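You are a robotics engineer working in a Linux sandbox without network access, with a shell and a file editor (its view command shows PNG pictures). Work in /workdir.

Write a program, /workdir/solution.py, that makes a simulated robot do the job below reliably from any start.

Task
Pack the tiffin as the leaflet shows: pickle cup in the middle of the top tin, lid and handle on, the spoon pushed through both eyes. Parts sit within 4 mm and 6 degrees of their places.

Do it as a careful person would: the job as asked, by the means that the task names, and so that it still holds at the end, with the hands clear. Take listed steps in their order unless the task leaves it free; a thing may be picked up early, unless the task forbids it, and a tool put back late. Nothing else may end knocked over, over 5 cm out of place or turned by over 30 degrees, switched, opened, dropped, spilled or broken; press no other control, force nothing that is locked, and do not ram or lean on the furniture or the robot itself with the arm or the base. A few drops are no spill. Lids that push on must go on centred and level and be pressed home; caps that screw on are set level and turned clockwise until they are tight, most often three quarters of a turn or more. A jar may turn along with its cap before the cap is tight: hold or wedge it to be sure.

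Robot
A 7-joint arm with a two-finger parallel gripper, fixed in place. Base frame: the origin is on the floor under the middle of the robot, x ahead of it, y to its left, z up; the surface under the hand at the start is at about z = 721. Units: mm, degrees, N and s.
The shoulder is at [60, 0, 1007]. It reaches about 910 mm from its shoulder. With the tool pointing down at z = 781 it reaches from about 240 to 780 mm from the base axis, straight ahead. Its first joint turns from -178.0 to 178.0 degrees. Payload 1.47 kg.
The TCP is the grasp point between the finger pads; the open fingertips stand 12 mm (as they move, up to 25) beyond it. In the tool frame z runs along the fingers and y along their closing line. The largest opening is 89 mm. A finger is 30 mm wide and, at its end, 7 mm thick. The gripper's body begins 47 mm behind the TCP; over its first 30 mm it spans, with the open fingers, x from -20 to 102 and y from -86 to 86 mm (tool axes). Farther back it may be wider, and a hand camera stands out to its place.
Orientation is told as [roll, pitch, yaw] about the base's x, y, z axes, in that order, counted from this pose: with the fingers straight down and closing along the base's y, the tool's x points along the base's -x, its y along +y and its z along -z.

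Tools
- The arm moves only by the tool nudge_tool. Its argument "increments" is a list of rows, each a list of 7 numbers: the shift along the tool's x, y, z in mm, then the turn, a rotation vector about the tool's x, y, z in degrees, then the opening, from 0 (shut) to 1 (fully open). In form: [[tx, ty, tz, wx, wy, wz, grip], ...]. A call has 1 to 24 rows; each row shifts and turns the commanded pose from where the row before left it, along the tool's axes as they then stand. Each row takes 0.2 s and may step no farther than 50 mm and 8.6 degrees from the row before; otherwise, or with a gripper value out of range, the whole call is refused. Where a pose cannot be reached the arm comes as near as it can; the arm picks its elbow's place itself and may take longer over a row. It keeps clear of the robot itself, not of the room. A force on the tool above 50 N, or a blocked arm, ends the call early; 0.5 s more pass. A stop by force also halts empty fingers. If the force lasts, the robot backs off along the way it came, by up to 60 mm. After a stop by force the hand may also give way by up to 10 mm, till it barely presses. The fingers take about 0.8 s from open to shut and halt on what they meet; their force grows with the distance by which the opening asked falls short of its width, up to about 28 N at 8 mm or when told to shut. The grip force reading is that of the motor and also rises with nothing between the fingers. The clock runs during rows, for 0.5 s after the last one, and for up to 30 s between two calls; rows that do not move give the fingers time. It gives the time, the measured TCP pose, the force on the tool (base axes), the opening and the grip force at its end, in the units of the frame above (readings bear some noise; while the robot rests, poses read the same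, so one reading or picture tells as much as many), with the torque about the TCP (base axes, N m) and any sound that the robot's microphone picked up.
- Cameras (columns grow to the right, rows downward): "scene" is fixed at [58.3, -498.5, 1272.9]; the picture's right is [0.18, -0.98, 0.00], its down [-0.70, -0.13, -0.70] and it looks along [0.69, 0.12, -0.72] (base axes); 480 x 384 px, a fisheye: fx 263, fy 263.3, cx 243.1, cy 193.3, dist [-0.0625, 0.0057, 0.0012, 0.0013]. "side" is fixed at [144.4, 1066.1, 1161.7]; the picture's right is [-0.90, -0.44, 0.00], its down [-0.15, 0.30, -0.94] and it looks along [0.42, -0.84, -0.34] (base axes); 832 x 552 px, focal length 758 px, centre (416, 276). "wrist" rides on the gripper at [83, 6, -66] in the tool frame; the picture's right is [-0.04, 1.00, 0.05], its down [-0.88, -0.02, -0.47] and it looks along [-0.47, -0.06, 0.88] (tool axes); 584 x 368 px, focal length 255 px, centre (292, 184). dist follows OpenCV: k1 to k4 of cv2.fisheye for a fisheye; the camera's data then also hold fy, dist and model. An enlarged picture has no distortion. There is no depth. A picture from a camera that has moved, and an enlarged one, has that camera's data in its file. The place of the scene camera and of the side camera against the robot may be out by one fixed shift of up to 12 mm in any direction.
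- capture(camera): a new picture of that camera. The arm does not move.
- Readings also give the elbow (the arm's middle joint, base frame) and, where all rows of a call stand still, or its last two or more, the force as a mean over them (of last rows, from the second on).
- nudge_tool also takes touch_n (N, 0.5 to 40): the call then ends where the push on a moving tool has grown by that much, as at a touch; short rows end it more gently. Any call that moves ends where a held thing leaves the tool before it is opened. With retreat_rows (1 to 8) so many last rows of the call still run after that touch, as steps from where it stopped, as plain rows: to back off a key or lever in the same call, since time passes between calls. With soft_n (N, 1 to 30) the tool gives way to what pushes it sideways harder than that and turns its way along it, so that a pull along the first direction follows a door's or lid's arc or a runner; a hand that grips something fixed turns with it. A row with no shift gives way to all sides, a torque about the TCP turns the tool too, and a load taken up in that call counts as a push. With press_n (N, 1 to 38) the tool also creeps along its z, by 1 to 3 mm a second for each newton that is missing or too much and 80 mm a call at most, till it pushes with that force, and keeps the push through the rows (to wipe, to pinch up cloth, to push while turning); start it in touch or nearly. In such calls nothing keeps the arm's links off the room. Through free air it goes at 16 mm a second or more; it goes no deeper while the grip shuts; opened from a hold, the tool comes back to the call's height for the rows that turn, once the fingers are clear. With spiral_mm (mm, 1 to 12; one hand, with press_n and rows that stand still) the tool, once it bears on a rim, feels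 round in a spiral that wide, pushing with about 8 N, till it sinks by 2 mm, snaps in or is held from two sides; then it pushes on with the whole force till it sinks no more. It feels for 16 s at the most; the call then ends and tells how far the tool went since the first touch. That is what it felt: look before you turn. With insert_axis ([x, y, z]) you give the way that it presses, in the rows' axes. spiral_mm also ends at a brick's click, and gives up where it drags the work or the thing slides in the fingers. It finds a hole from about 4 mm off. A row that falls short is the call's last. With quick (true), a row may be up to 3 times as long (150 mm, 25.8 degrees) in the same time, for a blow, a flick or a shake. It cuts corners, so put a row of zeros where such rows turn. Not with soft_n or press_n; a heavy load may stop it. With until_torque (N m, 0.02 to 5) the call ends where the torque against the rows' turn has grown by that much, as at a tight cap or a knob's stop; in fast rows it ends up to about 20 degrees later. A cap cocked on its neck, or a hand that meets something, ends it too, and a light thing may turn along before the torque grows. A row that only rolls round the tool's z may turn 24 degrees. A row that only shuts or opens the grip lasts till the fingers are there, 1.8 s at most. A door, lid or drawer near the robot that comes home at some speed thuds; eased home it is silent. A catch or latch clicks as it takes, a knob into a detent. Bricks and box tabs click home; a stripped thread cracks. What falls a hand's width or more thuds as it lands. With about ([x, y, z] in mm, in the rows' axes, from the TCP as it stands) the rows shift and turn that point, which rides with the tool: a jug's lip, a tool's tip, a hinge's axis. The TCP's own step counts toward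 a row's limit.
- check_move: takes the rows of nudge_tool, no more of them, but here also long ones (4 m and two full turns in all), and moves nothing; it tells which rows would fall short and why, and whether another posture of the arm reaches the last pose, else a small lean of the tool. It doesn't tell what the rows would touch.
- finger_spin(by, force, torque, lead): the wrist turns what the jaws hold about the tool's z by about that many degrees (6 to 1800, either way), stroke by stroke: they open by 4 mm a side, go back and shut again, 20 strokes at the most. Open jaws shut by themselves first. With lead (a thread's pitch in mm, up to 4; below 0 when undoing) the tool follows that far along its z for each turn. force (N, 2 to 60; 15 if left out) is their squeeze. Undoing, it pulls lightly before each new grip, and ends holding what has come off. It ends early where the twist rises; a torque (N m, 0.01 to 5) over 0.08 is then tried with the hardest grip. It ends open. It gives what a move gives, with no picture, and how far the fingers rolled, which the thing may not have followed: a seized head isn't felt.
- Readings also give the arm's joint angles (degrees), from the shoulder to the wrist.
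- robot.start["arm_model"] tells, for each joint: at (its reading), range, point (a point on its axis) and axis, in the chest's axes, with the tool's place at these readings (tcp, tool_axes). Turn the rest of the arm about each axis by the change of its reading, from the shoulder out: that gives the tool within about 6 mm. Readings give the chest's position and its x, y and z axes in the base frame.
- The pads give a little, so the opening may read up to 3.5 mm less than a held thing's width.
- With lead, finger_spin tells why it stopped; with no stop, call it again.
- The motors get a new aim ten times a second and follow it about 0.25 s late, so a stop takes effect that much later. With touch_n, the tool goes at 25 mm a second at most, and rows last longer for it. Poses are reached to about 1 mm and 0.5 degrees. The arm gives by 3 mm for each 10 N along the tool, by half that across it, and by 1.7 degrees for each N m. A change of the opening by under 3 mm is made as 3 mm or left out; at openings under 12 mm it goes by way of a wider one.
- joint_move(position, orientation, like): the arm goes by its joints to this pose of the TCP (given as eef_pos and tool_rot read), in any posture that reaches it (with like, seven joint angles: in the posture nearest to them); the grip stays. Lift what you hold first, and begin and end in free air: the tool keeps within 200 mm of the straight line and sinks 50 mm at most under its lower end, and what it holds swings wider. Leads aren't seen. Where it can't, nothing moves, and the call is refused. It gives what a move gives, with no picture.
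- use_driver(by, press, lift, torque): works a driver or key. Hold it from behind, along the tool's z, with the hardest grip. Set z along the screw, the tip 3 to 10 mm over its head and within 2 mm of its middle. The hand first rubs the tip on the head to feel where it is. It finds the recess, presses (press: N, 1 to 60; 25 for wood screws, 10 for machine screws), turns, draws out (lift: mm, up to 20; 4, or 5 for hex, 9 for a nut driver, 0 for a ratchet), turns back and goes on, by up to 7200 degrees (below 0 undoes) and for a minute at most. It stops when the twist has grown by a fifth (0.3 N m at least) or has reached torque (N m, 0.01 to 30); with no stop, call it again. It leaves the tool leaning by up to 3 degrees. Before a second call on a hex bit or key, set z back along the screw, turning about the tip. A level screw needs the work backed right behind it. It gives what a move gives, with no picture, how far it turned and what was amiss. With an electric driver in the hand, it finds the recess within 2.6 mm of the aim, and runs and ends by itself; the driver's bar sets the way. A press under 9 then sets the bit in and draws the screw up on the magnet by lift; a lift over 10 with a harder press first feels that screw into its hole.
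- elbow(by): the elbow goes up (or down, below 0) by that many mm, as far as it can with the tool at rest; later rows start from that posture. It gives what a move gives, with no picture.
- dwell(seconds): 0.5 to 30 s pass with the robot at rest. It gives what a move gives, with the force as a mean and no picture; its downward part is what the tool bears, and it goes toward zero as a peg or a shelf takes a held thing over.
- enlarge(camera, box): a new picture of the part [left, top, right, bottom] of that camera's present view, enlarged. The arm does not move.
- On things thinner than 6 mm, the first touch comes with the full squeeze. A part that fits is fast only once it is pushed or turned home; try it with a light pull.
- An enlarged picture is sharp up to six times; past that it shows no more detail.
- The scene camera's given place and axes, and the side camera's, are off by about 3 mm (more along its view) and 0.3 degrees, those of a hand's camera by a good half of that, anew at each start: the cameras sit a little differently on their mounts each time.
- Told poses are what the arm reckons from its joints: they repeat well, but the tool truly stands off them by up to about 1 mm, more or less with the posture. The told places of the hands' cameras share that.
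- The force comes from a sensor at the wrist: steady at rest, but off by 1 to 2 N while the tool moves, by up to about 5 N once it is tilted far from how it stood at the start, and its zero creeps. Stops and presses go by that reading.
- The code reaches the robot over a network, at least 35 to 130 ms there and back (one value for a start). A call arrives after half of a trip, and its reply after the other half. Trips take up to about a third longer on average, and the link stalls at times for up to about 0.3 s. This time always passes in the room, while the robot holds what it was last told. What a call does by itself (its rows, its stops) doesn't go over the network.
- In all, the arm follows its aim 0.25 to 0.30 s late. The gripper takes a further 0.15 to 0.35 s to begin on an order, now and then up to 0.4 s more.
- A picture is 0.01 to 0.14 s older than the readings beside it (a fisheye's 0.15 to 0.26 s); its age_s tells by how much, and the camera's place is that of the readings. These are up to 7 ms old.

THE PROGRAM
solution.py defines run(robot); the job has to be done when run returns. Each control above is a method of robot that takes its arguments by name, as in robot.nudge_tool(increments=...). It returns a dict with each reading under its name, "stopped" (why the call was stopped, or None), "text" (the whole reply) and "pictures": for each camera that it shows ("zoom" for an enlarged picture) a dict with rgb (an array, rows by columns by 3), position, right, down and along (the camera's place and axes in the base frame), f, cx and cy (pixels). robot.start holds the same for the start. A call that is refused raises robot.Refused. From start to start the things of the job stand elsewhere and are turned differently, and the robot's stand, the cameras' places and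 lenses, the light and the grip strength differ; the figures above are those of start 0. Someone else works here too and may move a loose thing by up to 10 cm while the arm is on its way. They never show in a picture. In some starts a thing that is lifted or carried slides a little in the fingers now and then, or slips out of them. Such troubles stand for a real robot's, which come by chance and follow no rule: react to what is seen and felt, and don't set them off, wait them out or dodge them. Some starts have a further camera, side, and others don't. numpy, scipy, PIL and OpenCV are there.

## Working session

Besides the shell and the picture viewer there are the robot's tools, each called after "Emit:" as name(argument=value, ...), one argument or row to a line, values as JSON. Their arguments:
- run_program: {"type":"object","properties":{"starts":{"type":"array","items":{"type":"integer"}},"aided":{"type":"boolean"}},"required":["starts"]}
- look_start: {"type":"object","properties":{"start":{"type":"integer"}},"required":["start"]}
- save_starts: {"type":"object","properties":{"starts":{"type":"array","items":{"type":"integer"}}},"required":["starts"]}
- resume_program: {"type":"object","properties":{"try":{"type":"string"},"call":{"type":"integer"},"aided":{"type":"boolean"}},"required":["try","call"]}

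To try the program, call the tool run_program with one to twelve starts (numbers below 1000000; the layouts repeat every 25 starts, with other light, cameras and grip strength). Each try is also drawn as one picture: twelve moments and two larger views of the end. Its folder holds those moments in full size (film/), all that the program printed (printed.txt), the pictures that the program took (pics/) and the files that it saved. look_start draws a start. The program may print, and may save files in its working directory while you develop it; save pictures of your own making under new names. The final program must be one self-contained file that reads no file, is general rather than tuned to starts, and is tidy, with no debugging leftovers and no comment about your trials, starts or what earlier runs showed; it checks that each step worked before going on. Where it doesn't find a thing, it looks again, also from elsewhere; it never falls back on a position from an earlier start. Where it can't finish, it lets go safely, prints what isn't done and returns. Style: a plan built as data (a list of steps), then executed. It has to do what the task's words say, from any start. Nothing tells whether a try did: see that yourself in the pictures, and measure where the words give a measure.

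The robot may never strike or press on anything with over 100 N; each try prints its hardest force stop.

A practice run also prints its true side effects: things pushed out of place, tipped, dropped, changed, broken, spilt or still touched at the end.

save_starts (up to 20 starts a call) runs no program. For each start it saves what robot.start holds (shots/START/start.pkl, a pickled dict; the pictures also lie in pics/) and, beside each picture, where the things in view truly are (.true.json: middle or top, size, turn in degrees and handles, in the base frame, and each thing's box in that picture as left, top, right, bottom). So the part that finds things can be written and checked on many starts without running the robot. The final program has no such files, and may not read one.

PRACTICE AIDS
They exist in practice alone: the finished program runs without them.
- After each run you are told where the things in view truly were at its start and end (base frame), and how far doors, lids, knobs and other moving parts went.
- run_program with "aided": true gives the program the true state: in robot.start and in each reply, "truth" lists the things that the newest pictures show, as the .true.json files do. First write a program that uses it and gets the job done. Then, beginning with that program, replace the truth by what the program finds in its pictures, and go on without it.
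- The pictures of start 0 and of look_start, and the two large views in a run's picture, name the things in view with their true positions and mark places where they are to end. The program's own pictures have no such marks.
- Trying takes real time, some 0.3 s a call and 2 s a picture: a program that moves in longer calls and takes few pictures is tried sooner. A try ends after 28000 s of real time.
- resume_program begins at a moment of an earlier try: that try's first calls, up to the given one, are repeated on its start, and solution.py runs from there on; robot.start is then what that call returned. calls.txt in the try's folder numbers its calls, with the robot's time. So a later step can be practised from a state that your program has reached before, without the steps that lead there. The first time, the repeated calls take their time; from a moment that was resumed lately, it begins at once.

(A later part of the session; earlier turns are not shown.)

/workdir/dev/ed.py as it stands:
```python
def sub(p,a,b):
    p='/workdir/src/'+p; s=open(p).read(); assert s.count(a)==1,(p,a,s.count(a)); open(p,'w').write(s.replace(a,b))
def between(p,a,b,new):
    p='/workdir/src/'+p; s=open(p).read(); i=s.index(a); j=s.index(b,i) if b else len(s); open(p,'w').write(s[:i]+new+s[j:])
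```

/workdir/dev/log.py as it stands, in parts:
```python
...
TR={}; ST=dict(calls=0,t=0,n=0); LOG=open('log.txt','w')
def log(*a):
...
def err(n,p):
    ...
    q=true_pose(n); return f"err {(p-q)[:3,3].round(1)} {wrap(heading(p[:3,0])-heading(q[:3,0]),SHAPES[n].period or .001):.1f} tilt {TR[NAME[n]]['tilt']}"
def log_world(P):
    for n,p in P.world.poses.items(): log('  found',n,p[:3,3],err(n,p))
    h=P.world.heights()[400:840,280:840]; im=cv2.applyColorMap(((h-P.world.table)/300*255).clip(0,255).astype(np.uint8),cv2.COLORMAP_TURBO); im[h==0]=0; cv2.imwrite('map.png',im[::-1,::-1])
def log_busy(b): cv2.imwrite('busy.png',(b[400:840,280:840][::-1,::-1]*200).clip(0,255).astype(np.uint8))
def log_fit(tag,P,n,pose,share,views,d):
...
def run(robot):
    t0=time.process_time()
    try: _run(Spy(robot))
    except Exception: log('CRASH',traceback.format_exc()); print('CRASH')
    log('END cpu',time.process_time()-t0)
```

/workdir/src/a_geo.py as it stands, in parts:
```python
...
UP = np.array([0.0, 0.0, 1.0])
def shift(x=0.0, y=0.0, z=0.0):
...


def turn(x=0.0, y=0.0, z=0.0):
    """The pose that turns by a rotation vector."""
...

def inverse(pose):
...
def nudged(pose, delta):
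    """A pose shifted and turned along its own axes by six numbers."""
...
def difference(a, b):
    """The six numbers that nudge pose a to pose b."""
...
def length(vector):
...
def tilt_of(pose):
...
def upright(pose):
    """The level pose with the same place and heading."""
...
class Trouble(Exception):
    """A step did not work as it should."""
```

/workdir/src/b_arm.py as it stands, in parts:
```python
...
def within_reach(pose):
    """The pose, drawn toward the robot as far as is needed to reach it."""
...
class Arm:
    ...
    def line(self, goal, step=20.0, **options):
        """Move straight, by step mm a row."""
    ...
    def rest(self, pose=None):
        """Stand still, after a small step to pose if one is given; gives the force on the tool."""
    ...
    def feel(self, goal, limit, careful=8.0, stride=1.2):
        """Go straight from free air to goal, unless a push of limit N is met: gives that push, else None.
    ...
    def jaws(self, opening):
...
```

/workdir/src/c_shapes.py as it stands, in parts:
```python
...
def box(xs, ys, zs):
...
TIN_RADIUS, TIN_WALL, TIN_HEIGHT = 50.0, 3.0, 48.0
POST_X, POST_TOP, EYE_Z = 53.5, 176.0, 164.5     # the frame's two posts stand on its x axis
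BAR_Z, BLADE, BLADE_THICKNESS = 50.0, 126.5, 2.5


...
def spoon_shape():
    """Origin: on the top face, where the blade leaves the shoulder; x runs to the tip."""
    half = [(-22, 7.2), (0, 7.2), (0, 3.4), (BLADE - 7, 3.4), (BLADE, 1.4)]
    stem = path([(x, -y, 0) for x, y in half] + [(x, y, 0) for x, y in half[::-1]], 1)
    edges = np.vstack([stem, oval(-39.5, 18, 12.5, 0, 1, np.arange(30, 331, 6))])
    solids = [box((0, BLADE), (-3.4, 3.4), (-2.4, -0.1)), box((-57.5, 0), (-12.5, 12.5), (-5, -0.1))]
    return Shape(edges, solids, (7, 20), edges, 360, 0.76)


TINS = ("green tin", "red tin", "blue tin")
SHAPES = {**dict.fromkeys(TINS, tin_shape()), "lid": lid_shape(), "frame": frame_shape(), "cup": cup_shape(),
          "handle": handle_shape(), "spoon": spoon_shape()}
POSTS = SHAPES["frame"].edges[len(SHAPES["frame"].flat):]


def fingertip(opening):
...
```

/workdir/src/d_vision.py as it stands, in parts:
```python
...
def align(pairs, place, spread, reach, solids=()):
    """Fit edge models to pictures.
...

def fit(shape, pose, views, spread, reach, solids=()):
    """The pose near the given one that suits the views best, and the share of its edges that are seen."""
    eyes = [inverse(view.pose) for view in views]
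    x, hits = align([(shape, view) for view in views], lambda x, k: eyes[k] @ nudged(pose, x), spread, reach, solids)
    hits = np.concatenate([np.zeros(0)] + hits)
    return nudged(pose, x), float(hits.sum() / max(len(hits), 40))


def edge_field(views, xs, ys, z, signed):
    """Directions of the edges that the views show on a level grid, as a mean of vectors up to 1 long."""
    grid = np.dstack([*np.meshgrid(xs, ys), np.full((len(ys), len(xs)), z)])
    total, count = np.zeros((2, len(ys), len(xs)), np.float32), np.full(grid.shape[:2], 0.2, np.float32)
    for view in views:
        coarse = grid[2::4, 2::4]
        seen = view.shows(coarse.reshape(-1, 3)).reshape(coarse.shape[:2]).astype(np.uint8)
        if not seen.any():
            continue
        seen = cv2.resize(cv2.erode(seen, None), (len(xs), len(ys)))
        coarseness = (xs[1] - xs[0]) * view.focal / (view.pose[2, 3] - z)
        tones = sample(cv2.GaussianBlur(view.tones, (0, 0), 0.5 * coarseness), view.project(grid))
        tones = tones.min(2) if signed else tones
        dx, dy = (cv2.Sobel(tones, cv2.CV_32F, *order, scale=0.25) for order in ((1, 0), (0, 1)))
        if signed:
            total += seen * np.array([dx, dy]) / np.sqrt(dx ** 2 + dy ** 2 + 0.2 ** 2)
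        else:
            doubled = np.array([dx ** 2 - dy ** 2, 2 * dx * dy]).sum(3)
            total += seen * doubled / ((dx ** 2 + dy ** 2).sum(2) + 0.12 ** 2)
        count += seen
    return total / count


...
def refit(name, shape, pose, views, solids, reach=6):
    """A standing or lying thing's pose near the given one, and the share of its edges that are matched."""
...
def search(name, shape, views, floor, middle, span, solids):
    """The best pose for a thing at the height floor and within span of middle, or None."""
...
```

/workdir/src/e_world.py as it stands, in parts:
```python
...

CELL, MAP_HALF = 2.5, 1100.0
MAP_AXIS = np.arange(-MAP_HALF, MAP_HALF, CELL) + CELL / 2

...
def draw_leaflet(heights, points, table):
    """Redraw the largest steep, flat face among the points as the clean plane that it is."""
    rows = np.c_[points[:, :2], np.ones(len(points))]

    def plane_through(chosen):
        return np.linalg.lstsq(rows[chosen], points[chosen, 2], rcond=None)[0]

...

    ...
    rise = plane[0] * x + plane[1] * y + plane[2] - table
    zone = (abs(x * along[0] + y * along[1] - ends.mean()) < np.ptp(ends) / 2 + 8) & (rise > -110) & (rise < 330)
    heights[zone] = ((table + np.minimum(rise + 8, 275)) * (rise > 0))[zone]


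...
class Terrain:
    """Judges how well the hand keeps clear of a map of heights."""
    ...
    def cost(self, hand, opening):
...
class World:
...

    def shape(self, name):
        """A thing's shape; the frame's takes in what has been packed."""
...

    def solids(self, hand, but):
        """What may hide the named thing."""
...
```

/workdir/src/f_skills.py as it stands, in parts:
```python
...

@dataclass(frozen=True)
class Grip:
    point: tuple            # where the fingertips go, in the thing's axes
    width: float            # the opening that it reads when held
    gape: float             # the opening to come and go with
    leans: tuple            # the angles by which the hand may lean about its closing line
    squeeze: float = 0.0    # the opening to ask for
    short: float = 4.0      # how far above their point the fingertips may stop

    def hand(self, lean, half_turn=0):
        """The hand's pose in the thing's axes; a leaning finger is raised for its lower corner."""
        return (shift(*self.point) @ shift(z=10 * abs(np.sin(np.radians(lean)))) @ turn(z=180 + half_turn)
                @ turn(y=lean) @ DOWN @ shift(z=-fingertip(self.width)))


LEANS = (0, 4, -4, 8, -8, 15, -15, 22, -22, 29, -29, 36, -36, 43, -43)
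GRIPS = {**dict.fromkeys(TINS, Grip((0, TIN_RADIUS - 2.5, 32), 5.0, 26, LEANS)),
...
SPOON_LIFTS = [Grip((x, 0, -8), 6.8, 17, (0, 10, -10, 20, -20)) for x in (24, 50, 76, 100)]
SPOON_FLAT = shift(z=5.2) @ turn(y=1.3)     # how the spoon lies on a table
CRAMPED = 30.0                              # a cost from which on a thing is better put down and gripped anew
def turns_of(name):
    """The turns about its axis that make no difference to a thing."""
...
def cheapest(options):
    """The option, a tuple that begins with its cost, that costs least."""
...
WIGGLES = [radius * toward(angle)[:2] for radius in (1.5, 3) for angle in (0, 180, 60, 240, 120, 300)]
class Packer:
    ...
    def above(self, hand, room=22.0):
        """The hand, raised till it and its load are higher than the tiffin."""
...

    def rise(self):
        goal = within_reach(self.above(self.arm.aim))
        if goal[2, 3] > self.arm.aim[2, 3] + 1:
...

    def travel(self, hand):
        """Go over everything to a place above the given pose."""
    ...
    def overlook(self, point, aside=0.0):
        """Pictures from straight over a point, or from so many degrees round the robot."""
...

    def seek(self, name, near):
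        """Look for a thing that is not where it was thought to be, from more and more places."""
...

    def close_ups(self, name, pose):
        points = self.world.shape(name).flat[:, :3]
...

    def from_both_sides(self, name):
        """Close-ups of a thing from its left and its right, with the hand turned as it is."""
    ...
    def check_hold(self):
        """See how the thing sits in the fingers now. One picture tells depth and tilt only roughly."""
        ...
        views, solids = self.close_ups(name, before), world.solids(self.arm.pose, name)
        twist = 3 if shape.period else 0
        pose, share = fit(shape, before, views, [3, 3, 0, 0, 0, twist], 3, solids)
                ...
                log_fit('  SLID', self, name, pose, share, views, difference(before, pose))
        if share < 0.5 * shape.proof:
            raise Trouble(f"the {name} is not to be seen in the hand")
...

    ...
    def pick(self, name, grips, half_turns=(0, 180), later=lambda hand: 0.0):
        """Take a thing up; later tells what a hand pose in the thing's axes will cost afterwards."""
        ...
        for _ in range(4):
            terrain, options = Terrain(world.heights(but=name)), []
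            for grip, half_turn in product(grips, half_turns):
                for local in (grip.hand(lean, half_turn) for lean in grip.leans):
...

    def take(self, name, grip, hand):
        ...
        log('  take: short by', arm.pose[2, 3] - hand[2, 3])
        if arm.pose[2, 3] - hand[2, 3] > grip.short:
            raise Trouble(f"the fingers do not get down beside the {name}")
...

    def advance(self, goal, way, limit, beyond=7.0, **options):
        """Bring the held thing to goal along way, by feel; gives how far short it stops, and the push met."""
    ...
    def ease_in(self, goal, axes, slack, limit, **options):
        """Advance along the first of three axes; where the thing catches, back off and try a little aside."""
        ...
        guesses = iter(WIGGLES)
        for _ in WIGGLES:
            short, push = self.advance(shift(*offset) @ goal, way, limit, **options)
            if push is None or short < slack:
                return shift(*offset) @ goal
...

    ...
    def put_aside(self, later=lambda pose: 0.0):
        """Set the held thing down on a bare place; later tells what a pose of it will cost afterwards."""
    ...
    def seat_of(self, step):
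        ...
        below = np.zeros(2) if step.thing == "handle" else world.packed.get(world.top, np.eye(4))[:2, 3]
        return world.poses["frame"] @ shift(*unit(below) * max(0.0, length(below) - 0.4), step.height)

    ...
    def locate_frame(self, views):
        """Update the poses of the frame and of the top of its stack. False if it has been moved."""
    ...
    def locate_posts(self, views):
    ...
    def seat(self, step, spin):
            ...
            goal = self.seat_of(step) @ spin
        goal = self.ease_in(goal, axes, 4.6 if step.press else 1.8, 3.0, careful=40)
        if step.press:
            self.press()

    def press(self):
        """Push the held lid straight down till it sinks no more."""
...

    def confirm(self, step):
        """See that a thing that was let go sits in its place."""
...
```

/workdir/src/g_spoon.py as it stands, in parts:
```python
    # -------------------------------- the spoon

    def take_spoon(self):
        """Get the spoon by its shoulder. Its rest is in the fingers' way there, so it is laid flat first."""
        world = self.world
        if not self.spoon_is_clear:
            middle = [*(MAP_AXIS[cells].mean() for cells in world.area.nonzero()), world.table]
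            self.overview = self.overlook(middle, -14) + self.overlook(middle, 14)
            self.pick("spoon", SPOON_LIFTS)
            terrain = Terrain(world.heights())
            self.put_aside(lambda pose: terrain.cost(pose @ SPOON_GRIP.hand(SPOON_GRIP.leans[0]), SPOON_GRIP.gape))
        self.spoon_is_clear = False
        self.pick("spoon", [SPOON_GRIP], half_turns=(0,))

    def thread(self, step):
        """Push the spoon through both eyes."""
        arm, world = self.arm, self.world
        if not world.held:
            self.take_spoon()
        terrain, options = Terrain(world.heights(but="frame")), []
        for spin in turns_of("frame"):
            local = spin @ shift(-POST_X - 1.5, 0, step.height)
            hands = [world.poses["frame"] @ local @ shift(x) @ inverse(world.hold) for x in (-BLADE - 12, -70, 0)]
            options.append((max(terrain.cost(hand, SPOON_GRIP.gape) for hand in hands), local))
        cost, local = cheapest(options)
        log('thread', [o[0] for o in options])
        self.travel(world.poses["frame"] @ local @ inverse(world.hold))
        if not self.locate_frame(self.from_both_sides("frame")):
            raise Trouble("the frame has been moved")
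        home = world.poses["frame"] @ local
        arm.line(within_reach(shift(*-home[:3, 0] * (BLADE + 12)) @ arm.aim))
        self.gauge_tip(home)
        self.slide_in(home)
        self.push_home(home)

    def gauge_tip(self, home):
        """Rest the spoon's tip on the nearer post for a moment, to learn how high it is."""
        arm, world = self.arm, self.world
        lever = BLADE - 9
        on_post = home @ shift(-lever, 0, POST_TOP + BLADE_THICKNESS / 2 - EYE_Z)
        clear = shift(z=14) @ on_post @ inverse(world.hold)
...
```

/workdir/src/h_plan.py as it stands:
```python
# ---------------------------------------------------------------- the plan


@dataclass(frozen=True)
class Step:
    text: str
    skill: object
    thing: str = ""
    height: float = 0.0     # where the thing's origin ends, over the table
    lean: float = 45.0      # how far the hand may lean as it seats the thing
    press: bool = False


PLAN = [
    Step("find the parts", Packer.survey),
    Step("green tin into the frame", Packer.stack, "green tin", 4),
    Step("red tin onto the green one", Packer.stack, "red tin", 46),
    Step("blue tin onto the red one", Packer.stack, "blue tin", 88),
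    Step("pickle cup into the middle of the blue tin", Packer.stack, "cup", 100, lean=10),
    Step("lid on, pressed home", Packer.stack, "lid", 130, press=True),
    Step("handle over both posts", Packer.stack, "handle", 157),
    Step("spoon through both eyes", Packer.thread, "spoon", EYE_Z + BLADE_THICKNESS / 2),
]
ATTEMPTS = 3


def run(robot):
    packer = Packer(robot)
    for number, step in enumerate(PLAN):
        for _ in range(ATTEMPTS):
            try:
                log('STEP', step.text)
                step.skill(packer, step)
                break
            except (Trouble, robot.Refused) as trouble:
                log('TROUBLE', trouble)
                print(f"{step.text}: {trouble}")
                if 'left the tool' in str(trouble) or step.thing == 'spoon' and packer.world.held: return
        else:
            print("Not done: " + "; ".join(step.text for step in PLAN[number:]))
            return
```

View /workdir/v/a.png

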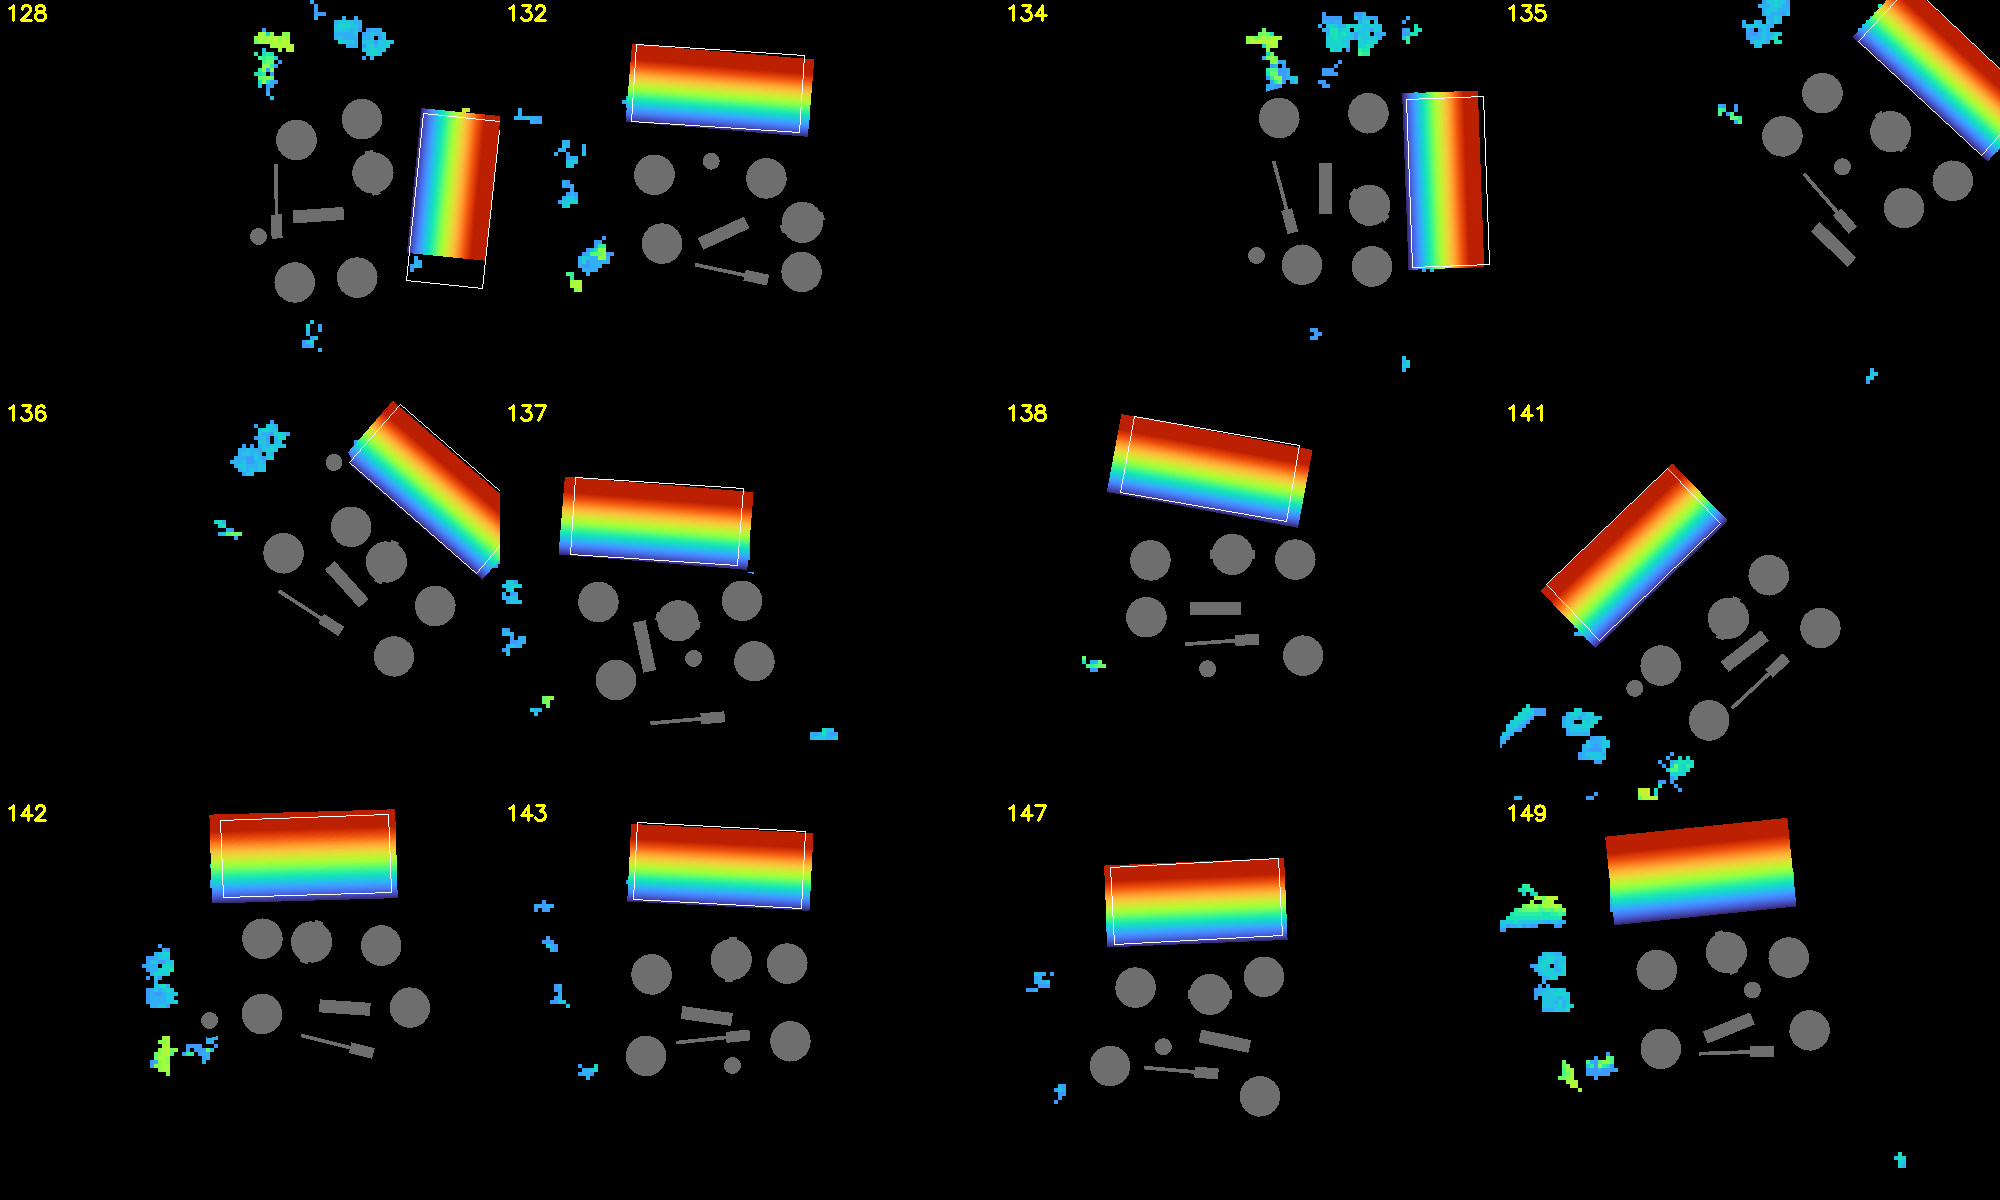

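```bash
cd /workdir/dev && python3 - <<'E'
from ed import *
F='f_skills.py'
sub('e_world.py','''    zone = (abs(x * along[0] + y * along[1] - ends.mean()) < np.ptp(ends) / 2 + 8) & (rise > -110) & (rise < 330)
    heights[zone] = ((table + np.minimum(rise + 8, 275)) * (rise > 0))[zone]''','''    half = max(np.ptp(ends) / 2, LEAFLET_WIDTH - np.ptp(ends) / 2)
    zone = (abs(x * along[0] + y * along[1] - ends.mean()) < half) & (rise > -110) & (rise < 330)
    heights[zone] = ((table + np.minimum(rise, LEAFLET_HEIGHT) + 8) * (rise > 0))[zone]''')
sub('e_world.py','''CELL, MAP_HALF = 2.5, 1100.0
''','''LEAFLET_WIDTH, LEAFLET_HEIGHT = 420.0, 265.0
CELL, MAP_HALF = 2.5, 1100.0
''')
between('d_vision.py','def fit(','def edge_field','''def fit(shape, pose, views, spread, reach, solids, pivot=(0, 0, 0)):
    """The pose near the given one that suits the views best, and the share of its edges that are seen."""
    def moved(x):
        return nudged(pose @ centre, x) @ back

    centre, back = shift(*pivot), inverse(shift(*pivot))
    eyes = [inverse(view.pose) for view in views]
    x, hits = align([(shape, view) for view in views], lambda x, k: eyes[k] @ moved(x), spread, reach, solids)
    hits = np.concatenate(hits)
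    return moved(x), float(hits.sum() / max(len(hits), 40))


''')
between(F,'@dataclass(frozen=True)\nclass Grip','    def hand(','''@dataclass(frozen=True)
class Grip:
    point: tuple            # where the pads bear, in the thing's axes
    depth: float            # how far below that the fingertips go
    width: float            # the opening that it reads when held
    gape: float             # the opening to come and go with
    leans: tuple = (0, 4, -4, 8, -8, 15, -15, 22, -22, 29, 36, 43)  # of the hand, about its closing line
    play: tuple = (3, 3, 3, 0, 0, 0)                                # how the thing may shift and turn in it
    squeeze: float = 0.0    # the opening to ask for

''')
sub(F,'''shift(z=10 * abs(np.sin(np.radians(lean)))) @ turn(z=180 + half_turn)
                @ turn(y=lean)''','''shift(z=10 * abs(np.sin(np.radians(lean))) - self.depth)
                @ turn(z=180 + half_turn) @ turn(y=lean)''')
between(F,'LEANS = (0','SPOON_FLAT','''GRIPS = {**dict.fromkeys(TINS, Grip((0, TIN_RADIUS - 2.5, 45), 13, 5.0, 26)),
         "cup": Grip((0, 0, 20), 12, 38.3, 56, squeeze=34),
         "lid": Grip((0, 0, 20), 8.5, 25.5, 46),
         "handle": Grip((0, 0, BAR_Z), 14, 15.5, 38, play=(3, 0.3, 0, 4, 0, 0.3))}
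SPOON_GRIP = Grip((-7, 0, 0), 6.5, 14.8, 28, (6, 12, 18), play=(1, 2, 0, 0, 0, 2))
SPOON_LIFTS = [Grip((x, 0, 0), 8, 6.8, 17, (0, 10, -10, 20, -20), SPOON_GRIP.play) for x in (24, 50, 76, 100)]
''')
between(F,'        twist = 3 if shape.period','        if share < 0.5 * shape.proof','''        pose, share = fit(shape, before, views, self.grip.play, 4, solids, self.grip.point)
        log_fit('  hold2', self, name, pose, share, views, difference(before, pose))
        for reach in (3, 9):
            slid, match = fit(shape, before, views, [3, 3, 3, 3, 3, self.grip.play[5]], reach, solids, self.grip.point)
            if match > max(share + 0.12, 0.6) and length(difference(pose, slid)[2:5]) > 2:
                pose, share = slid, match
                log_fit('  SLID', self, name, pose, share, views, difference(before, pose))
''')
sub(F,'''hand[2, 3] > grip.short:''','''hand[2, 3] > 4.5:''')
sub(F,'''        for _ in WIGGLES:
            short, push''','''        for tries in range(len(WIGGLES)):
            short, push''')
sub(F,'''short < slack:''','''short < slack * (1 + 0.1 * tries):''')
sub(F,'''length(below) - 0.4)''','''length(below) - 0.7)''')
sub(F,'''        goal = self.ease_in(goal, axes, 4.6 if step.press else 1.8, 3.0, careful=40)
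        if step.press:
            self.press()
''','''        self.ease_in(goal, axes, step.slack, 3.0, careful=40)
        if step.press:
            self.press(goal @ inverse(world.hold))
''')
between(F,'    def press(','    def confirm','''    def press(self, goal):
        """Push the held lid straight down till it has sunk and sinks no more."""
        arm = self.arm
        zero, heights = arm.rest(), [arm.pose[2, 3]] * 3
        for _ in range(30):
            force = (arm.rest(shift(z=-1.5) @ arm.aim) - zero)[2]
            heights.append(arm.pose[2, 3])
            log('    press', force, heights[-1] - goal[2, 3])
            sunk = heights[-1] < max(heights[0] - 2.2, goal[2, 3] + 0.8)
            if force > 38 or force > 18 and sunk and heights[-4] - heights[-1] < 0.4:
                break

''')
sub(F,'''    def rise(self):
        goal = within_reach(self.above(self.arm.aim))''','''    def rise(self, room=22.0):
        goal = within_reach(self.above(self.arm.aim, room))''')
sub(F,'''        self.spoon_is_clear = False
''','')
sub(F,'''Terrain(world.heights(but=name)), []
            for grip''','''Terrain(world.heights(but=name, hollow=world.in_frame(name))), []
            for grip''')
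sub('e_world.py','''    def shape(self, name):''','''    def in_frame(self, name):
        return length((self.poses[name] - self.poses["frame"])[:2, 3]) < 35

    def shape(self, name):''')
between(F,'    def seek(','    def close_ups','''    def seek(self, name, near, height=None):
        """Look for a thing that is lost, from more and more places: on the table, and at height in the frame."""
        world, views = self.world, []
        for asides, span in (((-8, 8), 220), ((28,), 450), ((-28,), 450)):
            for aside in asides:
                views = views[-4:] + self.overlook(near, aside)
            places = [(world.table, near, span)]
            if height:
                places.append((world.table + height, world.poses["frame"][:3, 3], 90))
            for place in places:
                pose = search(name, world.shape(name), views, *place, world.solids(self.arm.pose, name))
                if pose is not None:
                    world.poses[name] = pose
                    log('  SOUGHT', name, pose[:3, 3], err(name, pose))
                    return
        raise Trouble(f"the {name} is not to be seen")

''')
open('/workdir/src/g_spoon.py','w').write('''
    # -------------------------------- the spoon

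    def lay_out(self, step):
        """Lift the spoon by its blade and lay it on the bare table, where the fingers can get at its shoulder."""
        world = self.world
        if not world.held:
            middle = [*(MAP_AXIS[cells].mean() for cells in world.area.nonzero()), world.table]
            self.overview = self.overlook(middle, -14) + self.overlook(middle, 14)
            self.pick("spoon", SPOON_LIFTS)
        terrain = Terrain(world.heights())
        self.put_aside(lambda pose: terrain.cost(pose @ SPOON_GRIP.hand(6), SPOON_GRIP.gape))

    def thread(self, step):
        """Take the spoon by its shoulder and slide it through both eyes, as far as the fingers can go."""
        arm, world = self.arm, self.world
        if world.held:
            ready = self.grip is SPOON_GRIP
        else:
            pose, terrain = world.poses["spoon"], Terrain(world.heights(but="spoon"))
            ready = tilt_of(pose) < 4 and terrain.cost(pose @ SPOON_GRIP.hand(6), SPOON_GRIP.gape) < 2 * CRAMPED
        if not ready:
            self.lay_out(step)
        if not world.held:
            self.pick("spoon", [SPOON_GRIP], half_turns=(0,))
        for _ in range(3):
            local = self.best_side(step)
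            self.travel(world.poses["frame"] @ local @ inverse(world.hold))
            if self.locate_frame(self.from_both_sides("frame")):
                break
        else:
            raise Trouble("the frame does not stay in one place")
        home = world.poses["frame"] @ local
        try:
            self.draw_back(home)
            self.gauge_tip(home)
            self.slide_in(home)
        except Trouble:
            self.draw_back(home)
            raise
        world.poses["spoon"], world.held = arm.pose @ world.hold, None
        arm.line(shift(z=-1.5) @ arm.aim)
        arm.jaws(40)
        arm.line(shift(*-70 * home[:3, 0]) @ arm.aim, step=10)

    def best_side(self, step):
        """The spoon's place in the frame's axes, from the side on which the hand has more room."""
        world, options = self.world, []
        terrain = Terrain(world.heights(but="frame"))
        for spin in turns_of("frame"):
            local = spin @ shift(-POST_FACE, 0, step.height)
            hands = [world.poses["frame"] @ local @ shift(x) @ inverse(world.hold) for x in (-BLADE - 16, -70, 0)]
            options.append((max(terrain.cost(hand, SPOON_GRIP.gape) for hand in hands), local))
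        log('thread', [round(float(o[0])) if o[0] < 1e9 else -1 for o in options])
        return cheapest(options)[1]

    def draw_back(self, home):
        """Move the held spoon along the line of the eyes till its tip is clear of the frame."""
        way = (inverse(home) @ self.arm.aim @ self.world.hold)[0, 3] + BLADE + 16
        self.arm.line(within_reach(shift(*-way * home[:3, 0]) @ self.arm.aim), step=8)

    def gauge_tip(self, home):
        """Rest the spoon's tip on the nearer post for a moment, to learn how high it is."""
        arm, world = self.arm, self.world
        lever = BLADE - 9
        on_post = home @ shift(-lever, 0, POST_TOP + BLADE_THICKNESS / 2 - EYE_Z)
        if self.advance(on_post @ shift(-25, 0, 22), -UP, 2.0, beyond=0, careful=2)[1] is not None:
            raise Trouble("something is in the hand's way beside the frame")
        self.check_hold()
        short, push = self.advance(on_post, -UP, 0.6, beyond=18, careful=50, stride=1.0)
        if push is None:
            raise Trouble("the spoon's tip does not meet the post")
        world.hold = world.hold @ turn(y=np.degrees(short / lever))
        arm.line(shift(z=6) @ arm.aim, step=8)
        self.draw_back(home)

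    def slide_in(self, home):
        axes = home[:3, [0, 2, 1]].T
        for x, stride in ((-BLADE + 12, 1.5), (-26, 4.0), (-11, 1.5)):
            home = self.ease_in(home @ shift(x), axes, 2, 0.9, beyond=0, careful=200, stride=stride) @ shift(-x)

    def push_home(self, step):
        """Push the spoon by its bowl till its shoulder is seen to lie against the post."""
        arm, world = self.arm, self.world
        for _ in range(3):
            gap = self.shoulder_gap(step)
            if gap < 1.8:
                return
            spoon = upright(world.poses["spoon"])
            hand = spoon @ shift(-HEAD - 7.5, 0, -2) @ SPOON_GRIP.hand(6)
            behind = shift(*-9 * spoon[:3, 0]) @ hand
            self.travel(behind)
            arm.jaws(0)
            if arm.feel(behind, 1.5, careful=12, stride=2) is not None:
                raise Trouble("the fingers do not get down behind the spoon")
            push = arm.feel(shift(*(gap + 2) * spoon[:3, 0]) @ hand, 0.9, careful=200)
            moved = max(0.0, (arm.pose - hand)[:3, 3] @ spoon[:3, 0])
            log('  push', push, moved, gap)
            world.poses["spoon"] = spoon @ shift(min(gap, moved))
            arm.line(behind, step=10)
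        raise Trouble("the spoon does not go home")

    def shoulder_gap(self, step):
        """See that the spoon lies in the line of the eyes; gives the way that it still has to go."""
        world = self.world
        self.rise()
        self.locate_posts(self.from_both_sides("frame"))
        views = self.from_both_sides("spoon")
        pose, share = refit("spoon", SPOON_HEAD, world.poses["spoon"], views, world.solids(self.arm.pose, "spoon"))
        local = inverse(world.poses["frame"]) @ pose
        log_fit('confirm', self, "spoon", pose, share, views, np.r_[local[:3, 3], tilt_of(local)])
        if share < SPOON_HEAD.proof or abs(local[1, 3]) > 4 or abs(local[2, 3] - step.height) > 4:
            raise Trouble("the spoon is not to be seen in the eyes")
        world.poses["spoon"] = pose
        return abs(local[0, 3]) - POST_FACE

    # -------------------------------- when things go wrong

    def recover(self, step):
        """After a trouble: if the held thing has left the fingers, find out where it is."""
        arm, world, name = self.arm, self.world, self.world.held
        arm.rest(arm.pose)
        if name and abs(arm.opening - self.grip.width) > 2.7:
            log('LOST', name, arm.opening, (arm.pose @ world.hold)[:3, 3])
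            world.poses[name], world.held = arm.pose @ world.hold, None
            arm.jaws(self.grip.gape)
            self.seek(name, world.poses[name][:3, 3], step.height)

    def withdraw(self, step):
        """Put down whatever is still held and take the hand well clear."""
        if self.world.held:
            self.put_aside()
        self.rise(room=80)


''')
sub('c_shapes.py','''BAR_Z, BLADE, BLADE_THICKNESS = 50.0, 126.5, 2.5
''','''POST_FACE = POST_X + 1.5
BAR_Z = 50.0                                     # the handle's bar, over its plate
HEAD, BLADE, BLADE_THICKNESS = 57.5, 126.5, 2.5  # the spoon: bowl and shoulder, then the blade
''')
sub('c_shapes.py','box((-57.5, 0)','box((-HEAD, 0)')
sub('c_shapes.py','''POSTS = SHAPES["frame"].edges[len(SHAPES["frame"].flat):]
''','''POSTS = SHAPES["frame"].edges[len(SHAPES["frame"].flat):]
SPOON_HEAD = replace(SHAPES["spoon"], edges=SHAPES["spoon"].edges[SHAPES["spoon"].edges[:, 0] < 1], proof=0.45)
''')
open('/workdir/src/h_plan.py','w').write('''# ---------------------------------------------------------------- the plan


@dataclass(frozen=True)
class Step:
    text: str
    skill: object
    thing: str = ""
    height: float = 0.0     # where the thing's origin ends, over the table
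    slack: float = 1.8      # how far above that it may come to bear
    lean: float = 45.0      # how far the hand may lean as it seats the thing
    press: bool = False


PLAN = [
    Step("find the parts", Packer.survey),
    Step("green tin into the frame", Packer.stack, "green tin", 4),
    Step("red tin onto the green one", Packer.stack, "red tin", 46),
    Step("blue tin onto the red one", Packer.stack, "blue tin", 88),
    Step("pickle cup into the middle of the blue tin", Packer.stack, "cup", 100, slack=4, lean=10),
    Step("lid on, pressed home", Packer.stack, "lid", 130, slack=4.5, press=True),
    Step("handle over both posts", Packer.stack, "handle", 157, slack=6),
    Step("spoon off its rest", Packer.lay_out, "spoon"),
    Step("spoon through both eyes", Packer.thread, "spoon", EYE_Z + BLADE_THICKNESS / 2),
    Step("spoon pushed home", Packer.push_home, "spoon", EYE_Z - 1),
]
LAST_STEP = Step("hand clear", Packer.withdraw)
ATTEMPTS = 5


def carry_out(packer, step, refusal):
    """Try a step till it has worked. False if it does not."""
    for attempt in range(ATTEMPTS):
        try:
            log('STEP', step.text)
            packer.recover(step)
            step.skill(packer, step)
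            return True
        except (Trouble, refusal) as trouble:
            log('TROUBLE', trouble)
            print(f"{step.text}, attempt {attempt + 1}: {trouble}")
    return False


def run(robot):
    packer, to_do = Packer(robot), list(PLAN)
    while to_do and carry_out(packer, to_do[0], robot.Refused):
        to_do.pop(0)
    if not carry_out(packer, LAST_STEP, robot.Refused):
        to_do.append(LAST_STEP)
    print("Not done: " + "; ".join(step.text for step in to_do) if to_do else "The tiffin is packed.")
''')
s=open('log.py').read()
s=s.replace("def log_world(P):\n","def log_world(P):\n    pickle.dump((P.world.table,P.world.poses,P.world.clutter.astype(np.float16)),open('world.pkl','wb'))\n")
s=s.replace("    log('END cpu'","    pickle.dump(TR,open('TR.pkl','wb'))\n    log('END cpu'")
open('log.py','w').write(s)
E
sh ../build.sh; cat > /workdir/sm <<'E'
#!/bin/sh
for d in /workdir/runs/$1*; do echo "== $(basename $d)"; grep -E "TROUB|SLID|SOUND|put aside [^s]|LOST|SOUGHT|CRASH|Error|pick.*cost ([2-9][0-9]|[0-9]{3})\.${2:+|$2}" $d/log.txt | cut -c1-140 | sed 's/  */ /g' | head -${3:-14}; echo "contacts: $(grep -c 'advance \[' $d/log.txt)"; done
E
chmod +x /workdir/sm
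```

```text
(no output)
```

Emit:
run_program(
  starts=[4,5,6,7,8,9],
  aided=true,
)

```text
start 4: the program ran to its end; ended at 102 s after 96 calls; force stops 0; side effects: none; picture: runs/021_start4/film.png
truly, at the start (base frame, mm): tiffin frame middle [552.0, 400.0, 813.0], turned -63.0 degrees; green tiffin tin middle [386.0, 635.0, 749.0], turned 135.0 degrees; red tiffin tin middle [458.0, 236.0, 749.0], turned 161.0 degrees; blue tiffin tin middle [530.0, 604.0, 749.0], turned -172.0 degrees; pickle cup middle [461.0, 375.0, 738.0], turned 99.0 degrees; tiffin lid middle [294.0, 291.0, 738.0], turned 62.0 degrees; tiffin handle middle [382.0, 427.0, 754.0], turned -90.0 degrees; locking spoon middle [311.0, 474.0, 730.0], turned -77.0 degrees; spoon rest middle [306.0, 466.0, 734.0], turned -113.0 degrees; stirring spoon middle [303.0, 757.0, 791.0], turned -104.0 degrees
truly, at the end (base frame, mm): tiffin frame middle [552.0, 400.0, 813.0], turned -63.0 degrees; green tiffin tin middle [386.0, 635.0, 749.0], turned 135.0 degrees; red tiffin tin middle [458.0, 236.0, 749.0], turned 161.0 degrees; blue tiffin tin middle [530.0, 604.0, 749.0], turned -172.0 degrees; pickle cup middle [461.0, 375.0, 738.0], turned 99.0 degrees; tiffin lid middle [294.0, 291.0, 738.0], turned 62.0 degrees; tiffin handle middle [382.0, 427.0, 754.0], turned -90.0 degrees; locking spoon middle [311.0, 474.0, 730.0], turned -77.0 degrees; spoon rest middle [306.0, 466.0, 734.0], turned -113.0 degrees; stirring spoon middle [303.0, 757.0, 791.0], turned -104.0 degrees; stirring spoon middle [314.0, 799.0, 791.0], turned -104.0 degrees; green pot lid middle [480.0, 745.0, 738.0], turned 32.0 degrees; spoon block middle [315.0, 807.0, 743.0], turned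 -104.0 degrees; carrier handle middle [326.0, 852.0, 801.0], turned -14.0 degrees
green tin into the frame, attempt 1: out of reach
green tin into the frame, attempt 2: out of reach
green tin into the frame, attempt 3: out of reach
green tin into the frame, attempt 4: out of reach
green tin into the frame, attempt 5: out of reach
Not done: green tin into the frame; red tin onto the green one; blue tin onto the red one; pickle cup into the middle of the blue tin; lid on, pressed home; handle over both posts; spoon off its rest; spoon through both eyes; spoon pushed home

start 5: the program ran to its end; ended at 1297 s after 966 calls; force stops 0; side effects: none; picture: runs/021_start5/film.png
truly, at the start (base frame, mm): tiffin frame middle [481.0, 353.0, 808.0], turned -105.0 degrees; green tiffin tin middle [567.0, 168.0, 744.0], turned -15.0 degrees; red tiffin tin middle [591.0, 505.0, 744.0], turned -21.0 degrees; blue tiffin tin middle [443.0, 559.0, 744.0], turned 137.0 degrees; pickle cup middle [287.0, 569.0, 733.0], turned -36.0 degrees; tiffin lid middle [402.0, 156.0, 733.0], turned -7.0 degrees; tiffin handle middle [375.0, 306.0, 749.0], turned -102.0 degrees; locking spoon middle [287.0, 340.0, 734.0], turned -90.0 degrees; spoon rest middle [275.0, 326.0, 729.0], turned -113.0 degrees; stirring spoon middle [335.0, 688.0, 786.0], turned -85.0 degrees; stirring spoon middle [332.0, 732.0, 786.0], turned -85.0 degrees
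truly, at the end (base frame, mm): tiffin frame middle [481.0, 353.0, 808.0], turned -105.0 degrees; green tiffin tin middle [481.0, 354.0, 748.0], turned 41.0 degrees; red tiffin tin middle [481.0, 353.0, 790.0], turned 64.0 degrees; blue tiffin tin middle [481.0, 354.0, 832.0], turned 136.0 degrees; pickle cup middle [481.0, 353.0, 833.0], turned -80.0 degrees; tiffin lid middle [481.0, 354.0, 863.0], turned 34.0 degrees; tiffin handle middle [481.0, 354.0, 906.0], turned 75.0 degrees; locking spoon middle [476.0, 334.0, 881.0], turned -105.0 degrees; spoon rest middle [275.0, 326.0, 729.0], turned -113.0 degrees; leaflet middle [753.0, 416.0, 853.0], turned -91.0 degrees
lid on, pressed home, attempt 1: stopped in row 6: the held thing left the tool; the commanded pose is now the measured one
spoon through both eyes, attempt 1: the fingers do not get down beside the spoon
The tiffin is packed.

start 6: the program ran to its end; ended at 1155 s after 902 calls; force stops 0; side effects: none; picture: runs/021_start6/film.png
truly, at the start (base frame, mm): tiffin frame middle [484.0, 457.0, 805.0], turned -124.0 degrees; green tiffin tin middle [566.0, 285.0, 741.0], turned 98.0 degrees; red tiffin tin middle [315.0, 620.0, 741.0], turned -137.0 degrees; blue tiffin tin middle [510.0, 579.0, 741.0], turned -78.0 degrees; pickle cup middle [232.0, 522.0, 730.0], turned 62.0 degrees; tiffin lid middle [328.0, 272.0, 730.0], turned 113.0 degrees; tiffin handle middle [363.0, 443.0, 746.0], turned 93.0 degrees; locking spoon middle [290.0, 428.0, 735.0], turned -83.0 degrees; spoon rest middle [305.0, 426.0, 726.0], turned -88.0 degrees; leaflet middle [754.0, 436.0, 850.0], turned -87.0 degrees
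truly, at the end (base frame, mm): tiffin frame middle [484.0, 457.0, 805.0], turned -124.0 degrees; green tiffin tin middle [485.0, 457.0, 745.0], turned 119.0 degrees; red tiffin tin middle [484.0, 457.0, 787.0], turned -141.0 degrees; blue tiffin tin middle [485.0, 458.0, 829.0], turned -123.0 degrees; pickle cup middle [485.0, 457.0, 830.0], turned 97.0 degrees; tiffin lid middle [485.0, 458.0, 860.0], turned 109.0 degrees; tiffin handle middle [484.0, 457.0, 903.0], turned 56.0 degrees; locking spoon middle [473.0, 440.0, 878.0], turned -124.0 degrees; spoon rest middle [305.0, 426.0, 726.0], turned -88.0 degrees; leaflet middle [754.0, 436.0, 850.0], turned -87.0 degrees
red tin onto the green one, attempt 1: stopped in row 6: the held thing left the tool; the commanded pose is now the measured one
The tiffin is packed.

start 7: the program ran to its end; ended at 684 s after 563 calls; force stops 0; side effects: tiffin blue is still touched; picture: runs/021_start7/film.png
truly, at the start (base frame, mm): tiffin frame middle [444.0, 219.0, 807.0], turned -72.0 degrees; green tiffin tin middle [563.0, 589.0, 743.0], turned 163.0 degrees; red tiffin tin middle [391.0, 570.0, 743.0], turned 11.0 degrees; blue tiffin tin middle [554.0, 309.0, 743.0], turned -13.0 degrees; pickle cup middle [597.0, 448.0, 732.0], turned -174.0 degrees; tiffin lid middle [320.0, 221.0, 732.0], turned -84.0 degrees; tiffin handle middle [417.0, 416.0, 748.0], turned -65.0 degrees; locking spoon middle [319.0, 396.0, 725.0], turned -102.0 degrees; spoon rest middle [321.0, 382.0, 728.0], turned -52.0 degrees
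truly, at the end (base frame, mm): tiffin frame middle [442.0, 219.0, 807.0], turned -73.0 degrees; green tiffin tin middle [442.0, 219.0, 747.0], turned -63.0 degrees; red tiffin tin middle [441.0, 219.0, 789.0], turned 60.0 degrees; blue tiffin tin middle [470.0, 545.0, 923.0], turned 6.0 degrees; pickle cup middle [597.0, 448.0, 732.0], turned -174.0 degrees; tiffin lid middle [320.0, 221.0, 732.0], turned -84.0 degrees; tiffin handle middle [417.0, 416.0, 748.0], turned -65.0 degrees; locking spoon middle [319.0, 396.0, 725.0], turned -102.0 degrees; stirring spoon middle [370.0, 728.0, 785.0], turned -56.0 degrees; stirring spoon middle [345.0, 765.0, 785.0], turned -56.0 degrees; green pot lid middle [500.0, 725.0, 732.0], turned 3.0 degrees; carrier handle middle [315.0, 809.0, 796.0], turned 34.0 degrees; spoon block middle [340.0, 771.0, 737.0], turned -56.0 degrees; spacer sleeve middle [425.0, 778.0, 736.0], turned 6.0 degrees; white pot lid middle [599.0, 714.0, 732.0], turned 9.0 degrees; spoon rest middle [321.0, 382.0, 728.0], turned -52.0 degrees
green tin into the frame, attempt 1: the green tin does not go into its place
red tin onto the green one, attempt 1: stopped in row 6: the held thing left the tool; the commanded pose is now the measured one
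blue tin onto the red one, attempt 1: the blue tin is not to be seen in the hand
blue tin onto the red one, attempt 2: the blue tin is not to be seen in the hand
blue tin onto the red one, attempt 3: the blue tin is not to be seen in the hand
blue tin onto the red one, attempt 4: the blue tin is not to be seen in the hand
blue tin onto the red one, attempt 5: the blue tin is not to be seen in the hand
hand clear, attempt 1: the blue tin is not to be seen in the hand
hand clear, attempt 2: the blue tin is not to be seen in the hand
hand clear, attempt 3: the blue tin is not to be seen in the hand
hand clear, attempt 4: the blue tin is not to be seen in the hand
hand clear, attempt 5: the blue tin is not to be seen in the hand
Not done: blue tin onto the red one; pickle cup into the middle of the blue tin; lid on, pressed home; handle over both posts; spoon off its rest; spoon through both eyes; spoon pushed home; hand clear

start 8: the program ran to its end; ended at 909 s after 713 calls; force stops 0; side effects: none; picture: runs/021_start8/film.png
truly, at the start (base frame, mm): tiffin frame middle [635.0, 313.0, 813.0], turned -178.0 degrees; green tiffin tin middle [656.0, 129.0, 749.0], turned -155.0 degrees; red tiffin tin middle [438.0, 523.0, 749.0], turned -97.0 degrees; blue tiffin tin middle [583.0, 476.0, 749.0], turned 2.0 degrees; pickle cup middle [547.0, 380.0, 738.0], turned 17.0 degrees; tiffin lid middle [404.0, 167.0, 739.0], turned 118.0 degrees; tiffin handle middle [537.0, 163.0, 754.0], turned 62.0 degrees; locking spoon middle [374.0, 332.0, 743.0], turned -110.0 degrees; spoon rest middle [371.0, 322.0, 734.0], turned -80.0 degrees
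truly, at the end (base frame, mm): tiffin frame middle [635.0, 313.0, 813.0], turned -178.0 degrees; green tiffin tin middle [636.0, 313.0, 753.0], turned -144.0 degrees; red tiffin tin middle [636.0, 313.0, 795.0], turned -136.0 degrees; blue tiffin tin middle [637.0, 314.0, 837.0], turned -26.0 degrees; pickle cup middle [635.0, 314.0, 838.0], turned -96.0 degrees; tiffin lid middle [637.0, 314.0, 869.0], turned 109.0 degrees; tiffin handle middle [537.0, 217.0, 737.0], turned 122.0 degrees; locking spoon middle [374.0, 332.0, 743.0], turned -110.0 degrees
blue tin onto the red one, attempt 1: stopped in row 12: the held thing left the tool; the commanded pose is now the measured one
handle over both posts, attempt 1: stopped in row 9: the held thing left the tool; the commanded pose is now the measured one
handle over both posts, attempt 2: the handle is not to be seen
handle over both posts, attempt 3: the handle is not to be seen
handle over both posts, attempt 4: the handle is not to be seen
handle over both posts, attempt 5: the handle is not to be seen
Not done: handle over both posts; spoon off its rest; spoon through both eyes; spoon pushed home

start 9: the program ran to its end; ended at 216 s after 196 calls; force stops 0; side effects: tiffin green is still touched; picture: runs/021_start9/film.png
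truly, at the start (base frame, mm): tiffin frame middle [487.0, 51.0, 816.0], turned -129.0 degrees; green tiffin tin middle [705.0, 277.0, 752.0], turned 148.0 degrees; red tiffin tin middle [717.0, 54.0, 752.0], turned -85.0 degrees; blue tiffin tin middle [334.0, 45.0, 752.0], turned 71.0 degrees; pickle cup middle [361.0, 334.0, 741.0], turned 90.0 degrees; tiffin lid middle [338.0, 220.0, 741.0], turned 7.0 degrees; tiffin handle middle [529.0, 162.0, 757.0], turned 180.0 degrees; locking spoon middle [508.0, 267.0, 734.0], turned -165.0 degrees; leaflet middle [545.0, -145.0, 860.0], turned -178.0 degrees
truly, at the end (base frame, mm): tiffin frame middle [487.0, 51.0, 816.0], turned -129.0 degrees; green tiffin tin middle [664.0, 199.0, 930.0], turned 149.0 degrees; red tiffin tin middle [717.0, 54.0, 752.0], turned -85.0 degrees; blue tiffin tin middle [334.0, 45.0, 752.0], turned 71.0 degrees; pickle cup middle [361.0, 334.0, 741.0], turned 90.0 degrees; tiffin lid middle [338.0, 220.0, 741.0], turned 7.0 degrees; tiffin handle middle [529.0, 162.0, 757.0], turned 180.0 degrees; locking spoon middle [508.0, 267.0, 734.0], turned -165.0 degrees; stirring spoon middle [810.0, 285.0, 794.0], turned -168.0 degrees; spoon rest middle [504.0, 260.0, 737.0], turned -128.0 degrees; stirring spoon middle [853.0, 295.0, 794.0], turned -168.0 degrees; spoon block middle [860.0, 297.0, 746.0], turned -168.0 degrees; carrier handle middle [905.0, 307.0, 805.0], turned -78.0 degrees; green pot lid middle [832.0, 139.0, 741.0], turned -61.0 degrees; spacer sleeve middle [898.0, 227.0, 745.0], turned -133.0 degrees; white pot lid middle [838.0, 43.0, 741.0], turned -50.0 degrees
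green tin into the frame, attempt 1: the green tin is not to be seen in the hand
green tin into the frame, attempt 2: the green tin is not to be seen in the hand
green tin into the frame, attempt 3: the green tin is not to be seen in the hand
green tin into the frame, attempt 4: the green tin is not to be seen in the hand
green tin into the frame, attempt 5: the green tin is not to be seen in the hand
hand clear, attempt 1: the green tin is not to be seen in the hand
hand clear, attempt 2: the green tin is not to be seen in the hand
hand clear, attempt 3: the green tin is not to be seen in the hand
hand clear, attempt 4: the green tin is not to be seen in the hand
hand clear, attempt 5: the green tin is not to be seen in the hand
Not done: green tin into the frame; red tin onto the green one; blue tin onto the red one; pickle cup into the middle of the blue tin; lid on, pressed home; handle over both posts; spoon off its rest; spoon through both eyes; spoon pushed home; hand clear
```

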